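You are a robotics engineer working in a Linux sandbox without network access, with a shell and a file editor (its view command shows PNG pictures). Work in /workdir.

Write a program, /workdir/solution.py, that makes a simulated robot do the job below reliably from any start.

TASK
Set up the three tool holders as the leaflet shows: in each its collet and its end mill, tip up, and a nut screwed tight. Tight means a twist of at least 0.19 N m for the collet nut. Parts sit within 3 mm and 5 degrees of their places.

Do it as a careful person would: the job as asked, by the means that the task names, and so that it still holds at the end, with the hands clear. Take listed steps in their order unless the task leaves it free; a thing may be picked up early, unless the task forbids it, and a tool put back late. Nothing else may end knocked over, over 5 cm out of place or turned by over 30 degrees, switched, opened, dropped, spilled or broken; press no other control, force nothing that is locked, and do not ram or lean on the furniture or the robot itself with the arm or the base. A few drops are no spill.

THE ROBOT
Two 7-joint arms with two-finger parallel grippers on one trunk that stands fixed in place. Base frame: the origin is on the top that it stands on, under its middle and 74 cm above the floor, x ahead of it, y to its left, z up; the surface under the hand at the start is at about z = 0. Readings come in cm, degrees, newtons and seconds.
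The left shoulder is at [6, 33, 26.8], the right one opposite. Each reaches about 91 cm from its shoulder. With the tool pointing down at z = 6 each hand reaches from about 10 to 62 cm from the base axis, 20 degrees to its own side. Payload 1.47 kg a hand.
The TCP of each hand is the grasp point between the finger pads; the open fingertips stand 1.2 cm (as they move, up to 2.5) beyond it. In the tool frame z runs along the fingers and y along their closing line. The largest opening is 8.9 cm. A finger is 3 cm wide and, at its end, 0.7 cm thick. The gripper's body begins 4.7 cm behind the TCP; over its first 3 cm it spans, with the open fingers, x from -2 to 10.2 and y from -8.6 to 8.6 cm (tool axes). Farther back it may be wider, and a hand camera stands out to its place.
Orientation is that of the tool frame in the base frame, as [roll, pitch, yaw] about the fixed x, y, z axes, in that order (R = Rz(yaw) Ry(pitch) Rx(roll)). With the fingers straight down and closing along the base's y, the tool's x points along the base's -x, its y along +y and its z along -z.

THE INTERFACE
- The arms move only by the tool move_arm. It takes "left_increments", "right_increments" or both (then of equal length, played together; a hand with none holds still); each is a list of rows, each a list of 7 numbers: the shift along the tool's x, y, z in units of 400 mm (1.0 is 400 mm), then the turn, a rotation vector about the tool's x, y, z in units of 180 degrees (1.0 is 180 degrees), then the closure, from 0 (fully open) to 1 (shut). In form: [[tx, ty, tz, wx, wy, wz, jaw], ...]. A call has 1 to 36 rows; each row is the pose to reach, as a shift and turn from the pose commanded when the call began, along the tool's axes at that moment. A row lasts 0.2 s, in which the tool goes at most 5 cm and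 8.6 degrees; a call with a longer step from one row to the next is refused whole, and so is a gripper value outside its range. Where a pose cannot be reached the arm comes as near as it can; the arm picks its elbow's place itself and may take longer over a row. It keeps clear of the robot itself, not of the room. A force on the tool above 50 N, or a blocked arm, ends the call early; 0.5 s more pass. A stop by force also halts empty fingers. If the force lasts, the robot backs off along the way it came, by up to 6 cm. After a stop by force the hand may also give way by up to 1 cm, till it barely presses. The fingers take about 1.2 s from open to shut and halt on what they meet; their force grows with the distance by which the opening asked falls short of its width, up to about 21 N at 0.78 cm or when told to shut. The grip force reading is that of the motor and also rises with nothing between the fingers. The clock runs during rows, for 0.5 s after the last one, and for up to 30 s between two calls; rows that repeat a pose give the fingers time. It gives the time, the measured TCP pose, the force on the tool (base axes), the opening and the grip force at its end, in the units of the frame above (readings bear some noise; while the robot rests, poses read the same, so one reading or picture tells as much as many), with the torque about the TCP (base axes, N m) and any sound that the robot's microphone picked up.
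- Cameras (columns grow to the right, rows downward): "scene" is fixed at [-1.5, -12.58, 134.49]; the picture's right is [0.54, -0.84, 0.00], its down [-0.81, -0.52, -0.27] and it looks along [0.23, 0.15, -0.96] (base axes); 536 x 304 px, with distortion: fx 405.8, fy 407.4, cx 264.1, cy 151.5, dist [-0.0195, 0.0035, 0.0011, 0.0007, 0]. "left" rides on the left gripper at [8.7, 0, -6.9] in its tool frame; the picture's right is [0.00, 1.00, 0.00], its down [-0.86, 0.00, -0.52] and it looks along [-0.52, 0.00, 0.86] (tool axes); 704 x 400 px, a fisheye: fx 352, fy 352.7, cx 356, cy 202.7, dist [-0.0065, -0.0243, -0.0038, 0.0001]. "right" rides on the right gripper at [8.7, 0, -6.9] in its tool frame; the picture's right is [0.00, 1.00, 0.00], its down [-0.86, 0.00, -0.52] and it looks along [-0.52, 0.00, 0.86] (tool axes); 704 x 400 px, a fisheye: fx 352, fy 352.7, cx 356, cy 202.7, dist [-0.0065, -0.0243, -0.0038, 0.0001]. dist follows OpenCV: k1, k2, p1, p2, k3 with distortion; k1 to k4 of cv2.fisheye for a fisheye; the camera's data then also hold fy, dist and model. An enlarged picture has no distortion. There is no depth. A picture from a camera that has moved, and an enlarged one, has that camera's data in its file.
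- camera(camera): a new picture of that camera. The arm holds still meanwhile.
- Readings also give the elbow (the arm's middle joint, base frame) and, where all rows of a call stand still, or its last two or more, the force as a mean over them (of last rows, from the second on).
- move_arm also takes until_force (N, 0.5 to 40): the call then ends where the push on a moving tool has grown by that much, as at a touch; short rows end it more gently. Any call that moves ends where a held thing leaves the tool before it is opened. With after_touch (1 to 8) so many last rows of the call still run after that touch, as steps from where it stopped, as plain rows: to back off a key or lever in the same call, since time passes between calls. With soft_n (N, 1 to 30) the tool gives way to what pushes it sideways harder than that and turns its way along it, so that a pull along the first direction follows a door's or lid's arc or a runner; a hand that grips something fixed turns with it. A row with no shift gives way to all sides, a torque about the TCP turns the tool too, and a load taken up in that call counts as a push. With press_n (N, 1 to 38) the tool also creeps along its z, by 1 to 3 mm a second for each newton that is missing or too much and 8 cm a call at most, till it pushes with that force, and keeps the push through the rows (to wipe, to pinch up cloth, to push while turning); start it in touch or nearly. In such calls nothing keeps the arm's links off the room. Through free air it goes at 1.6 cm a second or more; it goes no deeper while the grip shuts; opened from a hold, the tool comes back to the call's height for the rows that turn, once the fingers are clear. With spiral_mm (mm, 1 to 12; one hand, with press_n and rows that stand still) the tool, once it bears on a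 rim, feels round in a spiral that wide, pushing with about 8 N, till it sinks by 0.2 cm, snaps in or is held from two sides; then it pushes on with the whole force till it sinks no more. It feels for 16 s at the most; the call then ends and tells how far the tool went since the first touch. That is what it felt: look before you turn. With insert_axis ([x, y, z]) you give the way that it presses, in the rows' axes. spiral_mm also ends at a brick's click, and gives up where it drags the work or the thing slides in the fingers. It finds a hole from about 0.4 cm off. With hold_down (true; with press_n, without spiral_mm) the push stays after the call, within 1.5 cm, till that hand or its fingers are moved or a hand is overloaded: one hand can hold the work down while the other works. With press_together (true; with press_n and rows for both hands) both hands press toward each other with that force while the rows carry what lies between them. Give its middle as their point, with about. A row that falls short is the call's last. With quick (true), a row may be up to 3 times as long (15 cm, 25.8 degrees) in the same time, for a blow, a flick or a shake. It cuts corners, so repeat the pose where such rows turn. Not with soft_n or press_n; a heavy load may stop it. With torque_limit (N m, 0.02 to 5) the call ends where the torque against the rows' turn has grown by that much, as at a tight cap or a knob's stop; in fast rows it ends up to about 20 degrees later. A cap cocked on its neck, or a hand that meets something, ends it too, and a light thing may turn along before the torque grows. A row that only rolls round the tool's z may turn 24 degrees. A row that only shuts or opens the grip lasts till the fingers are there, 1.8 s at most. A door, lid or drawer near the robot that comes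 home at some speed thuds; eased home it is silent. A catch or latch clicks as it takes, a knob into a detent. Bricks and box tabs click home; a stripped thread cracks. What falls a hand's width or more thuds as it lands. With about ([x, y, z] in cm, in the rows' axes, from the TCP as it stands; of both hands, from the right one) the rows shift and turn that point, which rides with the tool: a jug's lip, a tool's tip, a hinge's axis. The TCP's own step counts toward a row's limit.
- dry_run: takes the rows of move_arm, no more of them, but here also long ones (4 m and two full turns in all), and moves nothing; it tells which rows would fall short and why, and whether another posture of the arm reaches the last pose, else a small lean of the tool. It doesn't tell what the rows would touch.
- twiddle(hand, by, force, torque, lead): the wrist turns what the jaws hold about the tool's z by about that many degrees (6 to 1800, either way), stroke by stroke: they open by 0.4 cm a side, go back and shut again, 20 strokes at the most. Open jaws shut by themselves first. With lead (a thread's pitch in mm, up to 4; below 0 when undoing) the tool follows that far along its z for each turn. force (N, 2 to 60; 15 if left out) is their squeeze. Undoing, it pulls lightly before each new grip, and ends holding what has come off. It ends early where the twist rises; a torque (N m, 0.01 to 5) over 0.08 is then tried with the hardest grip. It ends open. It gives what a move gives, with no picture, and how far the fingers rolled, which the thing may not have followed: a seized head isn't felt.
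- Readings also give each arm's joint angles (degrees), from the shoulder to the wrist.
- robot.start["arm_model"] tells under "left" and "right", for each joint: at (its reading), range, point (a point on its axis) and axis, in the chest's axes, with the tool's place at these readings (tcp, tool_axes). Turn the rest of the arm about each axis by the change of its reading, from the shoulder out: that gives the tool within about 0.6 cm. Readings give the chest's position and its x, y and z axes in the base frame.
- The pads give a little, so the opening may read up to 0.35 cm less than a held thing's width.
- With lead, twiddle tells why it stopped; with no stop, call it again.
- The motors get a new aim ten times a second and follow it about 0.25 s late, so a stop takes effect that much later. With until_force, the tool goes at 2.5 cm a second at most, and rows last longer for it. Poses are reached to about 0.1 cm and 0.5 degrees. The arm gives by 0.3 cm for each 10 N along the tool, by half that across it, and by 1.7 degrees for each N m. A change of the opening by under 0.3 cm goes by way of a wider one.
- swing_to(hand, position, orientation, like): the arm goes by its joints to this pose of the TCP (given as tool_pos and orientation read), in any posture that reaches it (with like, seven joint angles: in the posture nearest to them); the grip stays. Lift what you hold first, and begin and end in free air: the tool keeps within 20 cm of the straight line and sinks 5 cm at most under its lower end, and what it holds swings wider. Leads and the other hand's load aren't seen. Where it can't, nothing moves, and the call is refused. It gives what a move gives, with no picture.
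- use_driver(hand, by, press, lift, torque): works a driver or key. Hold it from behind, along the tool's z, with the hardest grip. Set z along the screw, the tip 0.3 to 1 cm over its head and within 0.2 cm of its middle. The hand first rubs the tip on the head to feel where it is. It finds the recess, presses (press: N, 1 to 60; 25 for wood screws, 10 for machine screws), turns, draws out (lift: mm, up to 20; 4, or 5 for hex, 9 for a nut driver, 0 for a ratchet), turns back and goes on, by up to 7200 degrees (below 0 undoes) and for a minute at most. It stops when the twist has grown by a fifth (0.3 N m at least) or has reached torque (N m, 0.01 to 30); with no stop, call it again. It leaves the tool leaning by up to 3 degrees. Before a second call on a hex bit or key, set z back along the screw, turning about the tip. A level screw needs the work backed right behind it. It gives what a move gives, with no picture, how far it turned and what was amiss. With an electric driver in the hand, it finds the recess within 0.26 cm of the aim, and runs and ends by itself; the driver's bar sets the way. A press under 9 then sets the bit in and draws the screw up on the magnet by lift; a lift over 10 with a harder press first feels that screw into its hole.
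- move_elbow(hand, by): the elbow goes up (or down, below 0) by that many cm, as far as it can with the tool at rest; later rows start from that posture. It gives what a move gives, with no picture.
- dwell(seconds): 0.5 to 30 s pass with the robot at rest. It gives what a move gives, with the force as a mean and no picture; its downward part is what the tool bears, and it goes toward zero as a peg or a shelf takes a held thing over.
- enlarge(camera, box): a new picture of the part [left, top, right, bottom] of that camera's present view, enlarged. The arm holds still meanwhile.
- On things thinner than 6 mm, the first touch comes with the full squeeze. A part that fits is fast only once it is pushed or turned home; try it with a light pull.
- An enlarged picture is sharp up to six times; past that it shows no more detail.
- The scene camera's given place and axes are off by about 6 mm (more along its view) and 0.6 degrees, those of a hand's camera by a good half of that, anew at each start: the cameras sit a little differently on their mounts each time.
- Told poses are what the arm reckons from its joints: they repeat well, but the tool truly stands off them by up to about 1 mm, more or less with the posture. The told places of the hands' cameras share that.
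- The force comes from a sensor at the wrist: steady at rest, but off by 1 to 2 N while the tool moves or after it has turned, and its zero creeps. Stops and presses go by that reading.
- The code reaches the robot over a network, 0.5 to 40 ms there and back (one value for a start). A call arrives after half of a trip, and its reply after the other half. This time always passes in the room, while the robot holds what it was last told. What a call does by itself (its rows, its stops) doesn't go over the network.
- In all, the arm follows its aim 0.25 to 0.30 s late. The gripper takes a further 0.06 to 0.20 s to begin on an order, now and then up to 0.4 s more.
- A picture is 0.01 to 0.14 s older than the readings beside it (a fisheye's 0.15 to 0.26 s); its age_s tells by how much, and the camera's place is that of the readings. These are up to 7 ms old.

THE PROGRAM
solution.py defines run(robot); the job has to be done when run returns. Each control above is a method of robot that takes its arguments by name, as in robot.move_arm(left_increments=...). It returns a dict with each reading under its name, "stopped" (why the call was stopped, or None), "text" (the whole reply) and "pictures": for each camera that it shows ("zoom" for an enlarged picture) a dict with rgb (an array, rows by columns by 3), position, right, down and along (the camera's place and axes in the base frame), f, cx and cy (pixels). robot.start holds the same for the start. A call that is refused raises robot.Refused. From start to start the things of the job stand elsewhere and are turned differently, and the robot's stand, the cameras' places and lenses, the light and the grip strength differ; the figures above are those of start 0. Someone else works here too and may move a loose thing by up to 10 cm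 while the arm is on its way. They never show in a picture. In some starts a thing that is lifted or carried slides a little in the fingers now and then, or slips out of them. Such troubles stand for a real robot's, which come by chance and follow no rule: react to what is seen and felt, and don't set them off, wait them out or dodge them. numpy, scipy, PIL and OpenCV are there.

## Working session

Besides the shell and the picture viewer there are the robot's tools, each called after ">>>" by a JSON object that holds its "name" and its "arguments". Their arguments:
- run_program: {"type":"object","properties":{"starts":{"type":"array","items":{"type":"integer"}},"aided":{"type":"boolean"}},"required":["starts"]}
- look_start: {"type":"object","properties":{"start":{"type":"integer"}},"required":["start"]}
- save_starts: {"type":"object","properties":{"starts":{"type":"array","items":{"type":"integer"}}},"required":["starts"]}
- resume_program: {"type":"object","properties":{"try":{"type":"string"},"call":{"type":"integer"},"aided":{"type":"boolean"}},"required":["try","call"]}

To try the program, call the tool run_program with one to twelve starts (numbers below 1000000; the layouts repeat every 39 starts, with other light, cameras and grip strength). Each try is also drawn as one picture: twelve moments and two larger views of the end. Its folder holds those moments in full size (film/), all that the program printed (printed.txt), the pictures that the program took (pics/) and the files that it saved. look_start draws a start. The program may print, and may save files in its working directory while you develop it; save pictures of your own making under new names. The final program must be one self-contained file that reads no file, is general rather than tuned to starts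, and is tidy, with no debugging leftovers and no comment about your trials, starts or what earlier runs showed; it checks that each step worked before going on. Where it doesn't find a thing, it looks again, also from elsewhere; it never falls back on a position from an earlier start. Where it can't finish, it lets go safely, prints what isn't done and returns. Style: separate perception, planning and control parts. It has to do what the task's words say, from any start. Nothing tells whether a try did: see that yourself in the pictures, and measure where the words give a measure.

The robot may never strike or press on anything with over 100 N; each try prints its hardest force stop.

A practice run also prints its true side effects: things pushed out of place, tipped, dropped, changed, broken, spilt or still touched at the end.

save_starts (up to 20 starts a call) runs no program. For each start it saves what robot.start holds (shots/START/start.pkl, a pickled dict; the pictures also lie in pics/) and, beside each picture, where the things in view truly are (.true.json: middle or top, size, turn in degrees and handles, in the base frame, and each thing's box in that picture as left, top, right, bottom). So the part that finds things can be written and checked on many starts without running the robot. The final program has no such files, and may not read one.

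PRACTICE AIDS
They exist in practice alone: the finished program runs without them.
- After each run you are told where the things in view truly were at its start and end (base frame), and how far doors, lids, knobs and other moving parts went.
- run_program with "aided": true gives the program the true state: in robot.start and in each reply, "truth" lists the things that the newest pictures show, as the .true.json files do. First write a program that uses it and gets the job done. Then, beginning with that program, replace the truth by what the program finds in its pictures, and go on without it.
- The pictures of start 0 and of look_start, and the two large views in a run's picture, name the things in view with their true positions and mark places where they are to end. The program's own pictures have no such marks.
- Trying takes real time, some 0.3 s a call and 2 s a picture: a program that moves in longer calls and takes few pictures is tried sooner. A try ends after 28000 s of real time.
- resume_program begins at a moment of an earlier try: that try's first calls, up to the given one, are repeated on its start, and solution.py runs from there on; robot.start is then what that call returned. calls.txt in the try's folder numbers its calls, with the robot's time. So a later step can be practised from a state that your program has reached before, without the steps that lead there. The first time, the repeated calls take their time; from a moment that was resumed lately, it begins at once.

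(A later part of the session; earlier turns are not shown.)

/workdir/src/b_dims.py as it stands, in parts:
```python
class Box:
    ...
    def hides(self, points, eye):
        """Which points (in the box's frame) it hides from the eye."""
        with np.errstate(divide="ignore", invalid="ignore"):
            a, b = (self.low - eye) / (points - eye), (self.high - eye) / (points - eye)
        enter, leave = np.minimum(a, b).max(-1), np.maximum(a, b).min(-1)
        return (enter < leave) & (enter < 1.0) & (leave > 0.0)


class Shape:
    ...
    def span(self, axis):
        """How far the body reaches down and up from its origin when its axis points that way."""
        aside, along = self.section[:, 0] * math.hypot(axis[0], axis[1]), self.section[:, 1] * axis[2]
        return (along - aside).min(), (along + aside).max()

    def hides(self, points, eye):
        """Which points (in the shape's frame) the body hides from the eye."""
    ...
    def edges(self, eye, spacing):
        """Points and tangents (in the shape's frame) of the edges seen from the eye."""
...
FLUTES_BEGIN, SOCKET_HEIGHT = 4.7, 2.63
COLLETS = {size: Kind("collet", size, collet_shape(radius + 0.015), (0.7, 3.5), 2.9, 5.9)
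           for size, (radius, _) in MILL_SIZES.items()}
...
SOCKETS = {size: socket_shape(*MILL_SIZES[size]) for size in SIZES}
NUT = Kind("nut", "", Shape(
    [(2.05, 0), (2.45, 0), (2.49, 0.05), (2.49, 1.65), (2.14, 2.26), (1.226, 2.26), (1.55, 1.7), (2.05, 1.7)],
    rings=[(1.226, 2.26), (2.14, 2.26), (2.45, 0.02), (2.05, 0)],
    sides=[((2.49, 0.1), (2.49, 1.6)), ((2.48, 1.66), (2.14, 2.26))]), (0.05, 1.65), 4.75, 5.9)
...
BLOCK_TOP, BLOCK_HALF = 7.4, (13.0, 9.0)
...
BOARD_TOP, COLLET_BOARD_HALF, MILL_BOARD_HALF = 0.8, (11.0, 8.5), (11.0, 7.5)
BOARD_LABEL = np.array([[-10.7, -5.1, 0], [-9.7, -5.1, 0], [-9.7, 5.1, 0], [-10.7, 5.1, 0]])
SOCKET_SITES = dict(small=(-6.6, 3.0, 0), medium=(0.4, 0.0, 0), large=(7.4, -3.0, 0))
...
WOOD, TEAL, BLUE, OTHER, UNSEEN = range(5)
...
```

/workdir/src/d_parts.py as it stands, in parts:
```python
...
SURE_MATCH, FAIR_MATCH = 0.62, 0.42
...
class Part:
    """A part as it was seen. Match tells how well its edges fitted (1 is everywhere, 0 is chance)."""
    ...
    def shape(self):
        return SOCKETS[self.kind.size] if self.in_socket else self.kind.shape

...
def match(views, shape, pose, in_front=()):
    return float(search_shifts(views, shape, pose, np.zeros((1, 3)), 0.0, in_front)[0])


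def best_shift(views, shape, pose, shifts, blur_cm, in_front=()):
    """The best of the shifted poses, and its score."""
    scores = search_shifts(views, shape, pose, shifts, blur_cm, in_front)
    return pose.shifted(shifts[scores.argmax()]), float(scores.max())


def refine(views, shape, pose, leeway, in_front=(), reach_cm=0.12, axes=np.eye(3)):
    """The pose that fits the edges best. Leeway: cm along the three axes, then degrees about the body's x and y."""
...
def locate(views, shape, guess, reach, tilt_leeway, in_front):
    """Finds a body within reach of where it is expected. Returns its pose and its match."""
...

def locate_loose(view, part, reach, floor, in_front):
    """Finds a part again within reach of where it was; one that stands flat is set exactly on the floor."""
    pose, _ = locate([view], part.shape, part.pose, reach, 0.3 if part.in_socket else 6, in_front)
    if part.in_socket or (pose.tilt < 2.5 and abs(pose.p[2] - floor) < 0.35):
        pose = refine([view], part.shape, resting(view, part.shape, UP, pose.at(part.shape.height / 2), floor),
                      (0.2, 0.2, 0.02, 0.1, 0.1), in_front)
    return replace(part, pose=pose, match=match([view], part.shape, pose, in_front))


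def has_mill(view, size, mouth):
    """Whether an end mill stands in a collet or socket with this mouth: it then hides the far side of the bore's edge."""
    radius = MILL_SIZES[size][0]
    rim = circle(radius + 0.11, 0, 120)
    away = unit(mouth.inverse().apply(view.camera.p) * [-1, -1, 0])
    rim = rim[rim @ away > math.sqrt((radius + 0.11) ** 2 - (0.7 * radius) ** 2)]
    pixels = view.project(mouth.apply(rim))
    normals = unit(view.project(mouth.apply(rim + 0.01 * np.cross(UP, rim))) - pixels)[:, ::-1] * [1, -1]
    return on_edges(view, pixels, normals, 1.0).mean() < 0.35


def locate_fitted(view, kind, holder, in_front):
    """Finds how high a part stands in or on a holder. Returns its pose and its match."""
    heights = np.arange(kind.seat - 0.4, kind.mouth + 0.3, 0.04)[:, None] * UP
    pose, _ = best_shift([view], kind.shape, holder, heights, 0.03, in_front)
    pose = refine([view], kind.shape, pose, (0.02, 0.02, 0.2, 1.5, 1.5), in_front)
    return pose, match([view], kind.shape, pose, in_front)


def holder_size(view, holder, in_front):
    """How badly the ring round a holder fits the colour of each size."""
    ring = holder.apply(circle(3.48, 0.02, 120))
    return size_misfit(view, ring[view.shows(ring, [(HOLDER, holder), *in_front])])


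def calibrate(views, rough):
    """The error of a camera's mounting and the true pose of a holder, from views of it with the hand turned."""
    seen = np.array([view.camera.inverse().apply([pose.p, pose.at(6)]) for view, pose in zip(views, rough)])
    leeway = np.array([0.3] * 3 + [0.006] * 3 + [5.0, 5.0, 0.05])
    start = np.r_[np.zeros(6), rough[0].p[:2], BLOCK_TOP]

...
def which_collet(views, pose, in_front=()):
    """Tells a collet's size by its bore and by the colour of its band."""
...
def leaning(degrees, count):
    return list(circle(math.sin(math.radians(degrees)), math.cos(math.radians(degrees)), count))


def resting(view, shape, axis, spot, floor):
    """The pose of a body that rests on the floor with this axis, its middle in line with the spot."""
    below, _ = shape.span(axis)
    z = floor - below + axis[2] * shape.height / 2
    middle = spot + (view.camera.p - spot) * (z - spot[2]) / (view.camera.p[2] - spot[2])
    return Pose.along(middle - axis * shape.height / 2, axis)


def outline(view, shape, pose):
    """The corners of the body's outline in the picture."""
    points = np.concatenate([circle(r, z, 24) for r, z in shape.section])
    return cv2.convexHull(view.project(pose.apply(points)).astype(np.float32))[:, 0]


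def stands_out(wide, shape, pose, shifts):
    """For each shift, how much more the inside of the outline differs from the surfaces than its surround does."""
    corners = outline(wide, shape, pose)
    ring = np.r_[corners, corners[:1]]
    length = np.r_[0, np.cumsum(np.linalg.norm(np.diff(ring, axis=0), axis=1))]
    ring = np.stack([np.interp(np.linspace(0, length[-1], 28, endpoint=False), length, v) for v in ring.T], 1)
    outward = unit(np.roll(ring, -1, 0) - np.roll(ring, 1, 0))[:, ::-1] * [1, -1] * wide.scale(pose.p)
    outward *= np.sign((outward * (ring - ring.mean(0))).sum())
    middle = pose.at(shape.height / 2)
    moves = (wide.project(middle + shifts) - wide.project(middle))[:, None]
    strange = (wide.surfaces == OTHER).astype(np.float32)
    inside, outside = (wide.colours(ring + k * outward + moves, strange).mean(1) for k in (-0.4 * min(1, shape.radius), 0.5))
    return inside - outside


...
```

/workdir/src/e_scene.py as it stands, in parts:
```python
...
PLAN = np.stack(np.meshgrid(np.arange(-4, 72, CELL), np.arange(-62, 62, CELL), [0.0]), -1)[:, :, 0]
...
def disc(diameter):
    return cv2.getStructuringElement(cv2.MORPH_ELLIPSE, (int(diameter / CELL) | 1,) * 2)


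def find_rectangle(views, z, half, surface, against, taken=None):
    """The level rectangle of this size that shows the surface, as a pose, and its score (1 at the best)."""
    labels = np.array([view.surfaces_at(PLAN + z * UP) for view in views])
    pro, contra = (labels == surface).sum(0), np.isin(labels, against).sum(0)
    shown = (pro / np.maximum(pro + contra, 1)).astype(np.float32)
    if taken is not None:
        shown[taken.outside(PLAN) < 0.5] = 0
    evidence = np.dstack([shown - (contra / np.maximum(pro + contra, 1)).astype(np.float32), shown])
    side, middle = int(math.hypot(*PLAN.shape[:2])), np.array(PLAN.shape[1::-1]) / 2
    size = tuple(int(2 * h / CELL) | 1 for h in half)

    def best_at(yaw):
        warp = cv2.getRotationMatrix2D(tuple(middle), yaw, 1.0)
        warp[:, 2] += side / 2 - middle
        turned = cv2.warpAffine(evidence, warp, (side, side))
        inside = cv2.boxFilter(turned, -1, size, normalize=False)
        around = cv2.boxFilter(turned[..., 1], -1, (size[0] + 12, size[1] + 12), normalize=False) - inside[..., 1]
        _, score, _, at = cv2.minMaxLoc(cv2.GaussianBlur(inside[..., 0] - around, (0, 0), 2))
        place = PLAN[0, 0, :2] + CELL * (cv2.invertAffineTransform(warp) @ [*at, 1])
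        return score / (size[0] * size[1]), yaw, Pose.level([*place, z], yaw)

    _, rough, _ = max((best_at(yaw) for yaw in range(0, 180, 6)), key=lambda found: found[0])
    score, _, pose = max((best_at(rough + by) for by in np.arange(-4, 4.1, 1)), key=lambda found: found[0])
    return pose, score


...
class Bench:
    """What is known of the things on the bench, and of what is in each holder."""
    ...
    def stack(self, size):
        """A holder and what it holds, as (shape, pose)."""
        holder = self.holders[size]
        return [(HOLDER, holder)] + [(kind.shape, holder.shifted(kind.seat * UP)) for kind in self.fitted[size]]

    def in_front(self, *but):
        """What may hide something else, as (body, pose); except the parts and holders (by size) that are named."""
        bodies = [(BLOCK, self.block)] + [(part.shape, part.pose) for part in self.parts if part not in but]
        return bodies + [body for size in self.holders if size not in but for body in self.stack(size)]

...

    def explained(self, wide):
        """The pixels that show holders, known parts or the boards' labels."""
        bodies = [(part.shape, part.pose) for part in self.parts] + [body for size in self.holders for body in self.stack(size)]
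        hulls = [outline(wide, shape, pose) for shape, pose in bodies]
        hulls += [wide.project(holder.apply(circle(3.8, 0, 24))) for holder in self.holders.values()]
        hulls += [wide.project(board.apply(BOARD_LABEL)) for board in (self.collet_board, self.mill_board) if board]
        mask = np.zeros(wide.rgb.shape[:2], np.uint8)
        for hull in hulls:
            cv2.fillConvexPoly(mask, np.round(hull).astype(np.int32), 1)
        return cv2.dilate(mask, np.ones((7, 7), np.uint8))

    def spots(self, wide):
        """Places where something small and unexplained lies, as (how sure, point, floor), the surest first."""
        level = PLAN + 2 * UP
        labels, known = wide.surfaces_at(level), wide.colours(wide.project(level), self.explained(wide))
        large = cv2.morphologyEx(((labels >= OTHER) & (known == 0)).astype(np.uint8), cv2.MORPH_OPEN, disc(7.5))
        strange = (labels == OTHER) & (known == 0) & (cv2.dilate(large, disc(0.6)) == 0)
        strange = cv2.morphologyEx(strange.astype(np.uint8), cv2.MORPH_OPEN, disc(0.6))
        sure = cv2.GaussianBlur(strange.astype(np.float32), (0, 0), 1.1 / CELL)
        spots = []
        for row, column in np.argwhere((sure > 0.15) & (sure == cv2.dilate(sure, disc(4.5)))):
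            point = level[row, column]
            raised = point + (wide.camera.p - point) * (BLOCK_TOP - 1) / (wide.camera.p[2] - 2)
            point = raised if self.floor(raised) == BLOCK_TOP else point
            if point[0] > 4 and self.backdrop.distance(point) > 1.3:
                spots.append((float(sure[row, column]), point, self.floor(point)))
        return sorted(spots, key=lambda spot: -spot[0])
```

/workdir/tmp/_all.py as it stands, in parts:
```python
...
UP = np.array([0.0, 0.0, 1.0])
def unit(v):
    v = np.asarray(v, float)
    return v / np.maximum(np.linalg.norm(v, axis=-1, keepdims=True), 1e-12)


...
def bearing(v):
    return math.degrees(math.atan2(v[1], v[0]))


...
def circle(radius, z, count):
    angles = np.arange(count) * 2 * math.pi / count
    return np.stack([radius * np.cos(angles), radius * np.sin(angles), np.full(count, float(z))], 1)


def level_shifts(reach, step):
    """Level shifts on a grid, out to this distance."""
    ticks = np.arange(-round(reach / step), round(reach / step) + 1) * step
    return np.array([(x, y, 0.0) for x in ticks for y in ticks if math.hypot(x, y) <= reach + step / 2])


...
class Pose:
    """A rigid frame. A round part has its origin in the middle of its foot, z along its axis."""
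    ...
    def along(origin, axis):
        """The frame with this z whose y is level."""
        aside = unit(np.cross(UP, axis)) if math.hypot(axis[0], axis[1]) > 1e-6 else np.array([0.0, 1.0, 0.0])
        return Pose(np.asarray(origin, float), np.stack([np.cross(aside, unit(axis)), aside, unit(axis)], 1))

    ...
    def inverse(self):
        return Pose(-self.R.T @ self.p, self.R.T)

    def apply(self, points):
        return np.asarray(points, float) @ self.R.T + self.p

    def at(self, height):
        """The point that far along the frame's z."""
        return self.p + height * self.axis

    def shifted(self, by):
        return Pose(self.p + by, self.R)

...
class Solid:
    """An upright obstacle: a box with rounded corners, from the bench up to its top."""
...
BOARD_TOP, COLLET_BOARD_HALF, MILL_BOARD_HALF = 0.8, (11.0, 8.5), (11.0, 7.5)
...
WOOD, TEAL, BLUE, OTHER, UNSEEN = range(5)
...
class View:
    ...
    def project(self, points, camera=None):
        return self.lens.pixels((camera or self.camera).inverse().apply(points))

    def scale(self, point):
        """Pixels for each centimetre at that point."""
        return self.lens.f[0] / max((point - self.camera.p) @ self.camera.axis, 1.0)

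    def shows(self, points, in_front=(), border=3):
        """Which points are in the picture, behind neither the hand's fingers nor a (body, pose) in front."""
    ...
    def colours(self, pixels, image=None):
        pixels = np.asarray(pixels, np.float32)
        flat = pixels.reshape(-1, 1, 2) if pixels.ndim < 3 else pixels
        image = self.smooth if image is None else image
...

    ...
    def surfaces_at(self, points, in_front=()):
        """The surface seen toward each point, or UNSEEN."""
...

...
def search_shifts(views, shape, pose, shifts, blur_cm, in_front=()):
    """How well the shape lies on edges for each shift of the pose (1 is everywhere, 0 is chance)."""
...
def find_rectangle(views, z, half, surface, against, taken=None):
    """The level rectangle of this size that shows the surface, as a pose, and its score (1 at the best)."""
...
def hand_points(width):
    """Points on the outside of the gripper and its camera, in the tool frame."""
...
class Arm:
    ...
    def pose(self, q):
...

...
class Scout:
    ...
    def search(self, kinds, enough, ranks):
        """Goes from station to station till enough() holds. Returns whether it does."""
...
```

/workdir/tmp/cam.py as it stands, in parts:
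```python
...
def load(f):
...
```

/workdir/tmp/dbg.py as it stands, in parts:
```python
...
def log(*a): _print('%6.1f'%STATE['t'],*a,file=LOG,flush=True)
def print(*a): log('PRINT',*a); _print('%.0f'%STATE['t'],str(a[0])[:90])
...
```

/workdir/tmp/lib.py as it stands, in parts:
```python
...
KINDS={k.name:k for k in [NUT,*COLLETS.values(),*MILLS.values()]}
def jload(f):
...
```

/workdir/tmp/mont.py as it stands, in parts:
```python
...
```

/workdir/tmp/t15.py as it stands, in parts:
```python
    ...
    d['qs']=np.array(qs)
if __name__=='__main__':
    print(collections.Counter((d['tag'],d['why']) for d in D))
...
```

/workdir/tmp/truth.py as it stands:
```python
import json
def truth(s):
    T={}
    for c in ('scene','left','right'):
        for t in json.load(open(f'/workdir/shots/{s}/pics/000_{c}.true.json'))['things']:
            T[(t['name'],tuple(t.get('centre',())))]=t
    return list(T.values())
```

```bash
cd /workdir && cat runs/020*/log.txt | cut -c1-330
```

```text
   0.0 [16.02, 30.35, 11.15] [16.4, -40.7, 1.0, 170.8, -0.6, 79.8, -2.6]
   0.0 -1.5 [15.96, 30.38, 10.4] [16.4, -39.5, 1.0, 171.6, -0.6, 77.9, -2.5] None ["left hand out of reach, approached as far as the arm can: row 1 (row 1: the arm would meet the robot's body; short by 0.8 cm and 0.0 degrees)"]
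   0.0 -1 [15.95, 30.38, 10.4] [16.4, -39.6, 1.0, 171.6, -0.6, 77.9, -2.5] None ["left hand out of reach, approached as far as the arm can: row 1 (row 1: the arm would meet the robot's body; short by 1.0 cm and 0.0 degrees)"]
   0.0 -1 [15.95, 30.38, 10.4] [16.4, -39.6, 1.0, 171.6, -0.6, 77.9, -2.5] None ["left hand out of reach, approached as far as the arm can: row 1 (row 1: the arm would meet the robot's body; short by 1.0 cm and 0.0 degrees)"]
   0.0 -1 [15.95, 30.38, 10.4] [16.4, -39.6, 1.0, 171.6, -0.6, 77.9, -2.5] None ["left hand out of reach, approached as far as the arm can: row 1 (row 1: the arm would meet the robot's body; short by 1.0 cm and 0.0 degrees)"]
   0.0 1 [15.99, 30.38, 11.43] [16.4, -41.4, 1.0, 170.6, -0.6, 80.6, -2.6] None []
   0.0 1 [15.96, 30.35, 12.37] [16.4, -42.9, 1.0, 169.7, -0.6, 83.1, -2.6] None []
   0.0 1 [15.97, 30.34, 13.45] [16.3, -44.3, 1.0, 168.4, -0.6, 85.7, -2.7] None []
   0.0 1 [15.95, 30.36, 14.38] [16.4, -45.4, 1.0, 167.3, -0.6, 87.9, -2.8] None []
   0.0 3 [15.95, 30.34, 17.46] [16.3, -48.2, 1.0, 163.4, -0.6, 94.5, -2.9] None []
```

```bash
cd /workdir && cat > tmp/t18.py <<'E'
__name__='x'; exec(open('/workdir/tmp/t15.py').read())
O=[d for d in D if d['tag']=='own' and d['row'] and d['row']>7 and 'body' in d['why']]; a=A['left']; sh=a.shoulder
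def near(p,R,w):
    h=hand_points(w); pts=h@R.T+p; d=np.hypot(*(pts-sh)[:,:2].T); k=d.argmin(); return d[k],h[k],pts[k,2],bearing(pts[k]-sh)
rows=[]
for d in O:
    r,h,z,az=near(*d['poses'][d['row']-1],8.88); g='tip' if h[2]>-2.5 else 'cam' if h[0]>4 else 'side' if abs(h[1])>4 else 'body'
    rows.append((g,r+.3,z,az))
for g in('tip','cam','side','body'):
    for lo,hi in((-5,3),(3,6),(6,9),(9,12),(12,30)):
        v=np.array([r[1] for r in rows if r[0]==g and lo<=r[2]<hi])
        if len(v): print(g,lo,hi,len(v),np.percentile(v,[0,50,100]).round(1))
for name,q,w,z in(('18',[16.4,-39.6,1,171.6,-.6,77.9,-2.5],4.6,10.4),('22a',[-66,-47,-4,154,16,106,18],6.56,8),('22b',[9,-47,-1,152,4,108,9],6.56,9),('22c ok',[29,-45,1,151,-4,108,2],6.56,9),('22c',[29,-45,1,151,-4,108,2],4.96,9),('38ok',[35,-45,0,150,-2,105,-5],4.96,9)):
    P=a.pose(np.radians(q)); print(name,near(np.r_[P.p[:2],z],P.R,w))
E
python tmp/t18.py
```

```text
tip -5 3 2 [7.4 7.5 7.5]
tip 3 6 18 [6.7 7.7 8.2]
tip 6 9 29 [7.  7.7 8.2]
tip 9 12 1 [7. 7. 7.]
tip 12 30 13 [5.9 6.8 7.2]
cam 9 12 2 [7.  7.1 7.1]
cam 12 30 23 [5.5 6.8 7.3]
side 6 9 2 [ 7.2  8.9 10.6]
side 9 12 18 [6.4 7.1 7.6]
side 12 30 8 [6.3 6.8 7.1]
body 9 12 1 [7.1 7.1 7.1]
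body 12 30 9 [5.5 6.9 8.1]
18 (np.float64(7.852680392596588), array([-1.6 ,  2.3 ,  2.32]), np.float64(9.196378384227383), -30.10685527053321)
22a (np.float64(8.088607752627723), array([-1.6 , -3.98,  1.96]), np.float64(6.892710686164593), 35.499357447108835)
22b (np.float64(7.390441521221921), array([-1.6 , -3.28,  1.96]), np.float64(8.264944930166266), -0.004031493675085584)
22c ok (np.float64(8.297713627044024), array([-1.6 ,  3.28,  1.96]), np.float64(7.949036343285556), -39.24518509188516)
22c (np.float64(8.020318870673986), array([-1.6 ,  2.48,  2.27]), np.float64(7.771189669566567), -33.676439197020514)
38ok (np.float64(9.703000905051793), array([-1.6 ,  2.48,  2.27]), np.float64(7.864506401604437), -43.035404712237174)
```

```bash
cd /workdir && for s in 1 7 13 19 20 38; do awk -v s=$s '/plan v/{p=$5" "$6" "$7; match($0,/gt[-0-9]* fr[-0-9.]*/); g=substr($0,RSTART,RLENGTH)} /locate_loose/{t=$1} /left the tool/{match($0,/\[[^]]*\]/); print s,p,g,"dt="$1-t,$2,substr($0,RSTART,RLENGTH)}' runs/017_start$s/log.txt; done; echo; python - <<'E'
import re,glob,numpy as np
for f in sorted(glob.glob('runs/017_*/log.txt')):
    for l in open(f):
        m=re.search(r'locate_held.* m([-\d.]+) change \[([^]]*)\]',l)
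        if m and (np.abs(np.array(m[2].split(),float)).max()>.27 or float(m[1])<.55): print(f[14:-8],l.strip()[:175])
E
grep -A12 "^ 251" runs/017_start1/log.txt | cut -c1-170 | head -8
```

```text
1 right medium end gt-0 fr4.7 dt=8.1 move_arm [37.01, -19.21, 20.85]
7 left small collet gt-0 fr2.2 dt=8.2 move_arm [45.0, 33.1, 16.98]
7 left small collet gt-0 fr2.2 dt=8.6 move_arm [45.47, 36.96, 19.86]
7 left medium collet gt-0 fr2.2 dt=6.9 move_arm [17.8, 5.59, 7.69]
7 left medium collet gt-0 fr2.2 dt=10.4 swing_to [34.03, -3.97, 22.64]
7 left medium collet gt-0 fr2.2 dt=10.4 PRINT 
13 left medium collet gt-90 fr1.0 dt=9.3 swing_to [50.3, 13.48, 19.1]
13 left medium collet gt-90 fr1.0 dt=9.3 PRINT 
13 left medium collet gt-0 fr2.2 dt=8.6 move_arm [45.53, 30.85, 17.64]
13 left large collet gt-0 fr2.2 dt=7.3 move_arm [37.7, 20.62, 8.66]
19 left small collet gt-0 fr2.2 dt=7.2 move_arm [26.14, 19.7, 8.46]
20 left large collet gt45 fr1.0 dt=7.4 move_arm [34.77, 44.47, 8.03]
20 left nut [18.89 gt30 fr0.4 dt=7.6 move_arm [19.27, 34.81, 6.22]
38 right medium collet gt45 fr1.0 dt=14.3 move_arm [45.41, -16.8, 7.44]
38 right nut [ gt-0 fr0.8 dt=7.8 move_arm [42.93, -9.86, 9.38]

1 275.6    locate_held v079 0.1s [ 0.02 -0.01  7.5 ] ax[-0.01 -0.   -1.  ] m0.88 change [ 0.02 -0.01  0.31] | true medium end mill d=[-0.05  0.04 -0.09] t0
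1 309.0    locate_held v087 0.1s [-0.03 -0.02  9.18] ax[ 0.01  0.   -1.  ] m0.59 change [-0.03 -0.02  1.98] | true large end mill d=[-0.02 -0.01  0.76] t0
1 313.0    locate_held v089 0.2s [-0.01 -0.01 10.01] ax[ 0. -0. -1.] m0.84 change [0.02 0.   0.83] | true large end mill d=[-0.05  0.05 -0.11] t0
20 473.9    locate_held v124 0.1s [-0.07 -0.01  7.5 ] ax[ 0.02  0.   -1.  ] m0.92 change [-0.07 -0.01  0.3 ] | true large end mill d=[ 0.07  0.1  -0.09] t1
20 685.9    locate_held v144 0.3s [0.02 0.01 3.45] ax[-0. -0. -1.] m0.80 change [0.02 0.01 0.44] | true collet nut d=[ 0.11 -0.12 -0.01] t1
 251.4     move_arm right [37.01, -19.21, 20.85] F [0.2, -0.2, 0.0] w 0.0 stopped in row 7 (right hand): the held thing left the tool; the commanded pose is now the measu
 251.4 PRINT medium end mill: it has slipped out of the fingers
 251.4 recover right w0.00
 254.6    locate_loose v074 0.2s medium end mill [ 36.94 -19.25   4.95] t0.0 m0.71 | true medium end mill d=[ 0.04  0.05 -0.05] t0
 254.6    has_mill v074 0.0s True -0.04
 254.6    plan v074 0.3s right medium end mill [ 36.94 -19.25   4.95] t0.0 m0.71 | true medium end mill d=[ 0.04  0.05 -0.05] t0  gt-0 fr4.7 o2.8 c0.0+0.8+0.7 q[ 24. -27.
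 258.7    locate_loose v075 0.2s medium end mill [ 36.93 -19.27   4.95] t0.0 m0.73 | true medium end mill d=[ 0.03  0.03 -0.05] t0
 258.7    has_mill v075 0.0s True -0.05
```

```bash
cd /workdir && python - <<'E'
import re,glob,numpy as np
T=[];F=[]
for f in sorted(glob.glob('runs/01[57]_*/log.txt')):
    for l in open(f):
        m=re.search(r'recognise (v\d+) \S+ (.*?) \[(.*?)\] t([\d.]+) m([-\d.]+) \| true (.*?) d=\[(.*?)\] t(\d+) so([-\d.]+)',l)
        if m:
            ok=np.linalg.norm(np.array(m[7].split(),float))<1 and m[2].split()[-1]==m[6].split()[-1]
            good=ok and abs(float(m[4])-float(m[8]))<10 and (m[2]==m[6] or m[2]=='nut')
            (T if good else F).append((float(m[5]),float(m[9]),f[5:-8],m[1],m[2],m[3],m[4],m[6] if ok else '',m[8] if ok else ''))
print(len(T),len(F)); print('true lowest'); [print(t) for t in sorted(T)[:7]]; print('false highest'); [print(t) for t in sorted(F)[-9:]]; print(sorted(t[1] for t in T)[:8])
E
cat > tmp/t19.py <<'E'
exec(open('/workdir/tmp/lib.py').read())
V=[jload('runs/017_start20/v%03d'%k) for k in range(1,9)]
print([v.camera.p.round() for v in V])
for half in(COLLET_BOARD_HALF,MILL_BOARD_HALF):
    p,s=find_rectangle(V,BOARD_TOP,half,BLUE,[WOOD]); print(p.p,s)
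    p,s=find_rectangle(V,BOARD_TOP,half,BLUE,[WOOD],Solid(np.array([50,-25,0]),1,(30,25))); print(p.p,s)
E
python tmp/t19.py; grep -B3 "small end mill is not where" runs/017_start13/log.txt | cut -c1-170;  grep "plan v\|Giving" runs/017_start19/log.txt | tail -1| cut -c1-100; grep "recognise.*medium collet" runs/017_start19/log.txt | cut -c1-150 | head -3
```

```text
118 199
true lowest
(0.3, 0.69, '017_start7', 'v039', 'small collet', '43.25 35.24  1.75', '93.7', 'small collet', '90')
(0.46, 0.85, '017_start19', 'v019', 'medium collet', '38.12  8.39  0.82', '95.6', 'medium collet', '90')
(0.48, 1.0, '017_start20', 'v029', 'large collet', '34.63 42.41  1.5 ', '90.1', 'large collet', '90')
(0.49, 0.99, '017_start20', 'v047', 'large collet', '34.67 42.41  1.52', '90.0', 'large collet', '90')
(0.52, 0.99, '017_start20', 'v091', 'large collet', '34.74 42.47  1.57', '90.0', 'large collet', '90')
(0.55, 1.0, '017_start34', 'v026', 'large collet', '33.96 33.4   1.45', '90.2', 'large collet', '90')
(0.57, 0.54, '015_start38', 'v020', 'small collet', '14.02 12.25  1.55', '89.8', 'small collet', '90')
false highest
(0.56, 0.15, '017_start7', 'v133', 'nut', '25.44 -3.34  1.74', '18.9', '', '')
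(0.57, 0.16, '017_start9', 'v020', 'large collet', '24.48  5.72  1.47', '85.3', '', '')
(0.57, 0.38, '017_start22', 'v040', 'nut', '37.53 -6.78  9.85', '87.7', '', '')
(0.6, 0.38, '017_start20', 'v152', 'nut', '36.03  7.47  9.05', '23.8', '', '')
(0.61, 0.42, '017_start7', 'v155', 'nut', ' 22.55 -32.56   3.28', '88.7', '', '')
(0.63, 0.29, '017_start12', 'v095', 'large collet', '21.49 27.67  2.31', '78.7', '', '')
(0.64, 0.37, '017_start7', 'v154', 'nut', ' 22.57 -28.96   3.3 ', '90.8', '', '')
(0.65, 0.53, '017_start7', 'v112', 'large collet', ' 21.72 -27.76   2.36', '100.6', '', '')
(0.66, 0.23, '017_start9', 'v021', 'nut', '25.49  9.99  2.5 ', '84.9', '', '')
[0.38, 0.44, 0.47, 0.48, 0.48, 0.49, 0.5, 0.51]
[array([30.,  6., 38.]), array([30., -8., 38.]), array([ 30., -22.,  38.]), array([ 30., -36.,  38.]), array([30., -6., 38.]), array([30.,  8., 38.]), array([30., 22., 38.]), array([30., 36., 38.])]
[ 62.71 -35.06   0.8 ] 0.7417493906224556
[33.84 30.38  0.8 ] 0.7231838100217799
[ 33.88 -18.88   0.8 ] 0.818626944850571
[33.84 30.38  0.8 ] 0.7251388934857939
 347.7    plan v084 0.7s right small end mill [ 26.86 -31.44   4.55] t0.0 m0.76 | true small end mill d=[-0.04  0.06 -0.05] t0  gt10 fr4.7 o2.4 c0.4+0.9+0.6 q[  5. -45.  
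 359.1    locate_loose v085 0.1s small end mill [ 26.94 -31.47   4.55] t0.0 m0.82 | true small end mill d=[ 0.04  0.03 -0.05] t0
 359.1    has_mill v085 0.0s False 0.36
 359.1 PRINT small end mill: the small end mill is not where it was
 162.5 PRINT Giving up: no way is found to take the medium collet to its holder
  80.2    recognise v019 2.6s medium collet [38.12  8.39  0.82] t95.6 m0.46 | true medium collet d=[ 0.02  0.29 -0.68] t90 so0.85 spot[38.  8.  2.]
  85.8    recognise v026 2.4s nut [36.55  2.4   2.46] t89.6 m0.42 | true medium collet d=[-1.55 -5.7   0.96] t90 so0.16 spot[38.  4.  2.]
```

```bash
cd /workdir && python - <<'E'
def sub(f,a,b):
    s=open(f).read(); assert s.count(a)==1,(f,a,s.count(a)); open(f,'w').write(s.replace(a,b))
def between(f,a,b,new):
    s=open(f).read(); i=s.index(a); j=s.index(b,i) if b else len(s); open(f,'w').write(s[:i]+new+s[j:])
d='src/d_parts.py'
between(d,'def locate_loose(','def has_mill(','''def settled(view, shape, pose, floor, in_front):
    """The pose fitted once more, flat on the floor, if the body seems to stand or lie so."""
    gap, lies = abs(pose.p[2] + shape.span(pose.axis)[0] - floor), abs(pose.tilt - 90) < 9
    if not (gap < 1.2 if lies else gap < 0.35 and abs(pose.axis[2]) > 0.999):
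        return pose
    axis = unit(pose.axis * ([1, 1, 0] if lies else UP))
    flat = refine([view], shape, resting(view, shape, axis, pose.at(shape.height / 2), floor),
                  (0.2, 0.2, 0.02, 5.0 if lies else 0.1, 0.1), in_front)
    return flat if match([view], shape, flat, in_front) > match([view], shape, pose, in_front) - 0.08 else pose


def locate_loose(view, part, reach, floor, in_front):
    """Finds a part again within reach of where it was."""
    pose, _ = locate([view], part.shape, part.pose, reach, 0.3 if part.in_socket else 6, in_front)
    pose = settled(view, part.shape, pose, floor, in_front)
    return replace(part, pose=pose, match=match([view], part.shape, pose, in_front))


''')
between(d,'def locate_fitted(','def holder_size(','''def locate_fitted(view, kind, holder, in_front):
    """Finds how a collet or nut sits in or on a holder, if it is there at all."""
    best = Part(kind, holder, -1.0)
    for axes, heights in (([UP], np.arange(kind.seat, kind.mouth + 1.4, 0.6)),
                          (leaning(10, 8) + leaning(22, 10), [kind.mouth - 0.7, kind.mouth, kind.mouth + 0.7])):
        for axis, height in itertools.product(axes, heights):
            shifts = (np.arange(-0.4, 0.41, 0.04)[:, None, None] * UP + level_shifts(2 * (1 - axis[2]) ** 0.5, 0.15)).reshape(-1, 3)
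            pose, score = best_shift([view], kind.shape, Pose.along(holder.at(height), axis), shifts, 0.03, in_front)
            if score > best.match + 0.03:
                best = Part(kind, pose, score)
        slack = 0.02 + best.pose.tilt / 50
        pose = refine([view], kind.shape, best.pose, (slack, slack, 0.2, 75 * slack, 75 * slack), in_front)
        best = Part(kind, pose, match([view], kind.shape, pose, in_front))
        if best.match > SURE_MATCH:
            break
    return best


''')
between(d,'def stands_out(',None,'''def stands_out(wide, strange, shape, pose, shifts):
    """For each shift, how much more of the outline's inside than of its surround is strange in the wide view."""
    corners = outline(wide, shape, pose)
    ring = np.r_[corners, corners[:1]]
    length = np.r_[0, np.cumsum(np.linalg.norm(np.diff(ring, axis=0), axis=1))]
    ring = np.stack([np.interp(np.linspace(0, length[-1], 28, endpoint=False), length, v) for v in ring.T], 1)
    outward = unit(np.roll(ring, -1, 0) - np.roll(ring, 1, 0))[:, ::-1] * [1, -1] * wide.scale(pose.p)
    outward *= np.sign((outward * (ring - ring.mean(0))).sum())
    middle = pose.at(shape.height / 2)
    moves = (wide.project(middle + shifts) - wide.project(middle))[:, None]
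    inside, outside = (wide.colours(ring + k * outward + moves, strange).mean(1)
                       for k in (-0.4 * min(1, shape.radius), 0.5))
    return inside - outside


def share_in_sight(view, part, in_front):
    """How much of a part's edges nothing else hides."""
    points = part.pose.apply(part.shape.edges(part.pose.inverse().apply(view.camera.p), 0.3)[0])
    return view.shows(points, in_front).mean()


def recognise(wide, strange, close, spot, floor, kinds, in_front):
    """The part of one of the kinds that best explains what a wide and a close view show round the spot.

    Also returns the evidence for it, of which 1 is ample.
    """
    shifts, best, best_evidence = level_shifts(2.4, 0.13), None, -1.0
    unlike = list({kind.size * (kind.sort != "collet") + kind.sort: kind for kind in kinds}.values())
    for axes in ([UP], leaning(15, 8), leaning(32, 10) + leaning(50, 14) + leaning(90, 24) + [-UP]):
        guesses = []
        for kind, axis in itertools.product(kinds if len(axes) == 1 else unlike, axes):
            pose = resting(close, kind.shape, axis, spot, floor)
            worth = search_shifts([close], kind.shape, pose, shifts, 0.07, in_front) \\
                + 0.5 * stands_out(wide, strange, kind.shape, pose, shifts)
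            guesses.append((worth.max(), kind, pose.shifted(shifts[worth.argmax()])))
        for _, kind, pose in sorted(guesses, key=lambda guess: -guess[0])[:5]:
            pose = refine([close], kind.shape, pose, (0.5, 0.5, 0.4, 12, 12), in_front, 0.25)
            kind = which_collet([close], pose, in_front) if kind.sort == "collet" else kind
            pose = refine([close], kind.shape, pose, (0.3, 0.3, 0.4, 6, 6), in_front)
            pose = settled(close, kind.shape, pose, floor, in_front)
            part = Part(kind, pose, match([close], kind.shape, pose, in_front))
            evidence = part.match * min(1.0, share_in_sight(close, part, in_front) / 0.7) \\
                + 0.5 * stands_out(wide, strange, kind.shape, pose, np.zeros((1, 3)))[0]
            if evidence > best_evidence:
                best, best_evidence = part, evidence
        if best_evidence > 1.0:
            break
    return best, best_evidence
''')
e='src/e_scene.py'
sub(e,'''def find_rectangle(views, z, half, surface, against, taken=None):
    """The level rectangle of this size that shows the surface, as a pose, and its score (1 at the best)."""''','''def find_rectangle(views, z, half, surface, against, taken=None):
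    """The level rectangle of this size that shows the surface, as a pose, and its score (1 at the best).

    What lies far out, where cloths and the leaflet are kept, counts for less.
    """''')
sub(e,'''    side, middle = int(''','''    evidence[..., 0] *= np.interp(PLAN[..., 0], [48, 70], [1.0, 0.5])
    side, middle = int(''')
between(e,'    def explained(self','        large = ','''    def strange(self, wide):
        """The pixels (1 or 0) that show neither a plain surface nor anything known."""
        bodies = [(part.shape, part.pose) for part in self.parts]
        bodies += [body for size in self.holders for body in self.stack(size)]
        corners = [holder.apply(circle(3.8, 0, 24)) for holder in self.holders.values()]
        corners += [board.apply(BOARD_LABEL) for board in (self.collet_board, self.mill_board) if board]
        if self.mill_board:
            corners += [self.mill_board.apply(site + np.r_[circle(SOCKETS[size].radius, 0, 12),
                                                           circle(SOCKETS[size].radius, SOCKET_HEIGHT, 12)])
                        for size, site in SOCKET_SITES.items()]
        hulls = [outline(wide, shape, pose) for shape, pose in bodies]
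        hulls += [cv2.convexHull(wide.project(points).astype(np.float32))[:, 0] for points in corners]
        known = np.zeros(wide.rgb.shape[:2], np.uint8)
        rim = self.block.apply(np.array([[1, 1, 0], [-1, 1, 0], [-1, -1, 0], [1, -1, 0]]) * [*BLOCK_HALF, 0])
        for a, b in zip(rim, np.roll(rim, -1, 0)):
            if np.cross(b - a, UP) @ (wide.camera.p - a) > 0:
                edge = np.linspace(a, b, 8)
                cv2.fillPoly(known, [np.round(wide.project(np.r_[edge, edge[::-1] * [1, 1, 0]])).astype(np.int32)], 1)
        for hull in hulls:
            cv2.fillConvexPoly(known, np.round(hull).astype(np.int32), 1)
        return ((wide.surfaces == OTHER) & (cv2.dilate(known, np.ones((7, 7), np.uint8)) == 0)).astype(np.float32)

    def spots(self, wide, strange):
        """Places where something small and strange lies, as (how sure, point, floor), the surest first."""
        level = PLAN + 2 * UP
        unseen, strange = wide.surfaces_at(level) == UNSEEN, wide.colours(wide.project(level), strange) > 0.5
''')
sub(e,'''        large = cv2.morphologyEx(((labels >= OTHER) & (known == 0)).astype(np.uint8), cv2.MORPH_OPEN, disc(7.5))
        strange = (labels == OTHER) & (known == 0) & (cv2.dilate(large, disc(0.6)) == 0)
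''','''        large = cv2.morphologyEx((unseen | strange).astype(np.uint8), cv2.MORPH_OPEN, disc(7.5))
        strange &= ~unseen & (cv2.dilate(large, disc(0.6)) == 0)
''')
sub('src/b_dims.py','BOARD_LABEL = np.array([[-10.7, -5.1, 0], [-9.7, -5.1, 0], [-9.7, 5.1, 0], [-10.7, 5.1, 0]])','BOARD_LABEL = np.array([[-10.9, -5.2, 0], [-9.5, -5.2, 0], [-9.5, 5.2, 0], [-10.9, 5.2, 0]])')
E
cat > tmp/t20.py <<'E'
exec(open('/workdir/tmp/lib.py').read())
import re
def cases(d):
    B=Bench([np.array([6,33.,0]),np.array([6,-33.,0])]); fits=[]
    for l in open(d+'/log.txt'):
        if ' survey ' in l:
            n=[float(x) for x in re.findall(r'-?\d+\.?\d*',l[l.index('block'):])]
            if len(n)<21: continue
            B.block=Pose.level(n[:3],n[3]); B.collet_board=Pose.level(n[4:7],n[7]); B.mill_board=Pose.level(n[8:11],n[11])
            B.holders={k:Pose(np.array(n[12+3*i:15+3*i])) for i,k in enumerate(re.findall(r"'(\w+)'",l))}
        m=re.search(r' fit (.*) (\w+)$',l)
        if m:
            if fits: B.fitted[fits[-1][1]].append(fits[-1][0])
            fits.append((KINDS[m[1]],m[2]))
        m=re.search(r'recognise v(\d+) .*spot\[(.*)\]',l)
        if m:
            k=int(m[1]); close=jload(f'{d}/v{k:03d}')
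            while True:
                k-=1; wide=jload(f'{d}/v{k:03d}')
                if wide.lens.bend is not None: break
            yield B,wide,close,np.array(m[2].split(),float)
if __name__=='__main__':
  out=[]
  for d in sys.argv[2:]:
    for B,wide,close,spot in cases(d):
        st=B.strange(wide); sp=[s for s in B.spots(wide,st) if np.linalg.norm(s[1]-spot)<2.5 and s[0]>.3]
        T=[t for t in close.truth if 'centre' in t and t['name'].endswith(('collet','nut','mill'))]; t=min(T,key=lambda t:np.linalg.norm(spot-t['centre']))
        real=np.linalg.norm(spot-t['centre'])<3 and t['centre'][2]<11 and 'mill' not in t['name']
        if not sp: out.append((close.name,real,None)); continue
        part,ev=recognise(wide,st,close,sp[0][1],sp[0][2],[*COLLETS.values(),NUT],B.in_front())
        t=min(T,key=lambda t:np.linalg.norm(part.middle-t['centre']))
        out.append((close.name,real,ev,part.match,part.kind.name,part.middle,part.pose.tilt,t['name'],part.middle-t['centre'],t['tilt']))
  pickle.dump(out,open(sys.argv[1],'wb'))
E
cat > tmp/t21.py <<'E'
import pickle,numpy as np
np.set_printoptions(suppress=True,precision=2)
O=pickle.load(open('/workdir/tmp/a.pkl','rb'))+pickle.load(open('/workdir/tmp/b.pkl','rb'))
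print('no spot: real',[o[0][9:] for o in O if o[2] is None and o[1]],'false',sum(o[2] is None and not o[1] for o in O))
O=[o for o in O if o[2] is not None]
good=lambda o:np.linalg.norm(o[8])<.8 and o[4] in o[7] and abs(o[6]-o[9])<8
S=lambda o:print(o[0][9:],o[1],'ev%.2f m%.2f'%o[2:4],o[4],o[5].round(),'t%.0f'%o[6],'|',o[7],o[8].round(1),o[9])
G=sorted([o for o in O if good(o)],key=lambda o:o[2]); F=sorted([o for o in O if not good(o)],key=lambda o:-o[2]); print(len(G),len(F))
for o in G[:7]: S(o)
print(); 
for o in F[:10]: S(o)
E
export OMP_NUM_THREADS=1; (python tmp/t20.py tmp/a.pkl runs/017_start{7,12,13,19,34} &  python tmp/t20.py tmp/b.pkl runs/017_start{1,2,9,18,20,22,38}; wait); python tmp/t21.py
```

```text
no spot: real ['start7/v019', 'start7/v026', 'start7/v054', 'start12/v064', 'start12/v066', 'start13/v020', 'start13/v024', 'start13/v051', 'start13/v062', 'start19/v025', 'start34/v021', 'start1/v019', 'start1/v025', 'start2/v019', 'start9/v023', 'start9/v024', 'start9/v027', 'start9/v029', 'start18/v020', 'start20/v069', 'start22/v025', 'start38/v060'] false 126
65 49
start7/v039 True ev0.58 m0.31 small collet [43. 35.  2.] t90 | small collet [0.4 0.3 0. ] 90
start7/v021 True ev0.78 m0.77 large collet [38. 10.  2.] t22 | large collet [ 0.  -0.   0.1] 22
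start38/v021 True ev0.84 m0.57 small collet [14. 12.  2.] t90 | small collet [0.1 0.1 0. ] 90
start22/v026 True ev0.87 m0.63 small collet [12. 20.  2.] t0 | small collet [ 0.  -0.2 -0. ] 0
start38/v022 True ev0.94 m0.67 medium collet [31.  5.  2.] t46 | medium collet [ 0.1 -0.  -0.1] 46
start7/v043 True ev0.95 m0.53 small collet [43. 35.  2.] t90 | small collet [0.1 0.1 0. ] 90
start34/v024 True ev0.95 m0.69 small collet [18. 26.  2.] t0 | small collet [-0.1 -0.  -0.1] 0

start7/v154 False ev0.78 m0.60 nut [ 23. -29.   3.] t90 | small end mill [-4.3 -2.  -1.3] 0
start7/v112 False ev0.74 m0.65 large collet [ 22. -28.   2.] t101 | small end mill [-5.2 -1.3 -2.3] 0
start22/v040 False ev0.70 m0.58 nut [38. -7. 10.] t88 | medium end mill [ 9.3 12.9  4.9] 0
start7/v129 False ev0.67 m0.44 nut [ 23. -27.   3.] t87 | small end mill [-3.7 -0.  -1.4] 0
start12/v095 False ev0.64 m0.56 large collet [21. 28.  2.] t102 | collet nut [ 2.8 -0.4  1.2] 0
start7/v132 False ev0.62 m0.41 nut [ 23. -29.   3.] t88 | small end mill [-3.7 -3.  -1.5] 0
start9/v031 False ev0.59 m0.32 nut [ 8. 38.  2.] t90 | collet nut [-20.7  -5.7   1.4] 0
start1/v031 False ev0.58 m0.33 nut [ 9. 38.  2.] t90 | collet nut [-16.2  -6.6   1.4] 0
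start12/v036 False ev0.57 m0.34 nut [  8. -38.   2.] t90 | small end mill [-18.9 -16.4  -2.1] 0
start20/v196 False ev0.54 m0.29 nut [ 9. 37.  2.] t90 | collet nut [-10.2   2.4   1.4] 0
```

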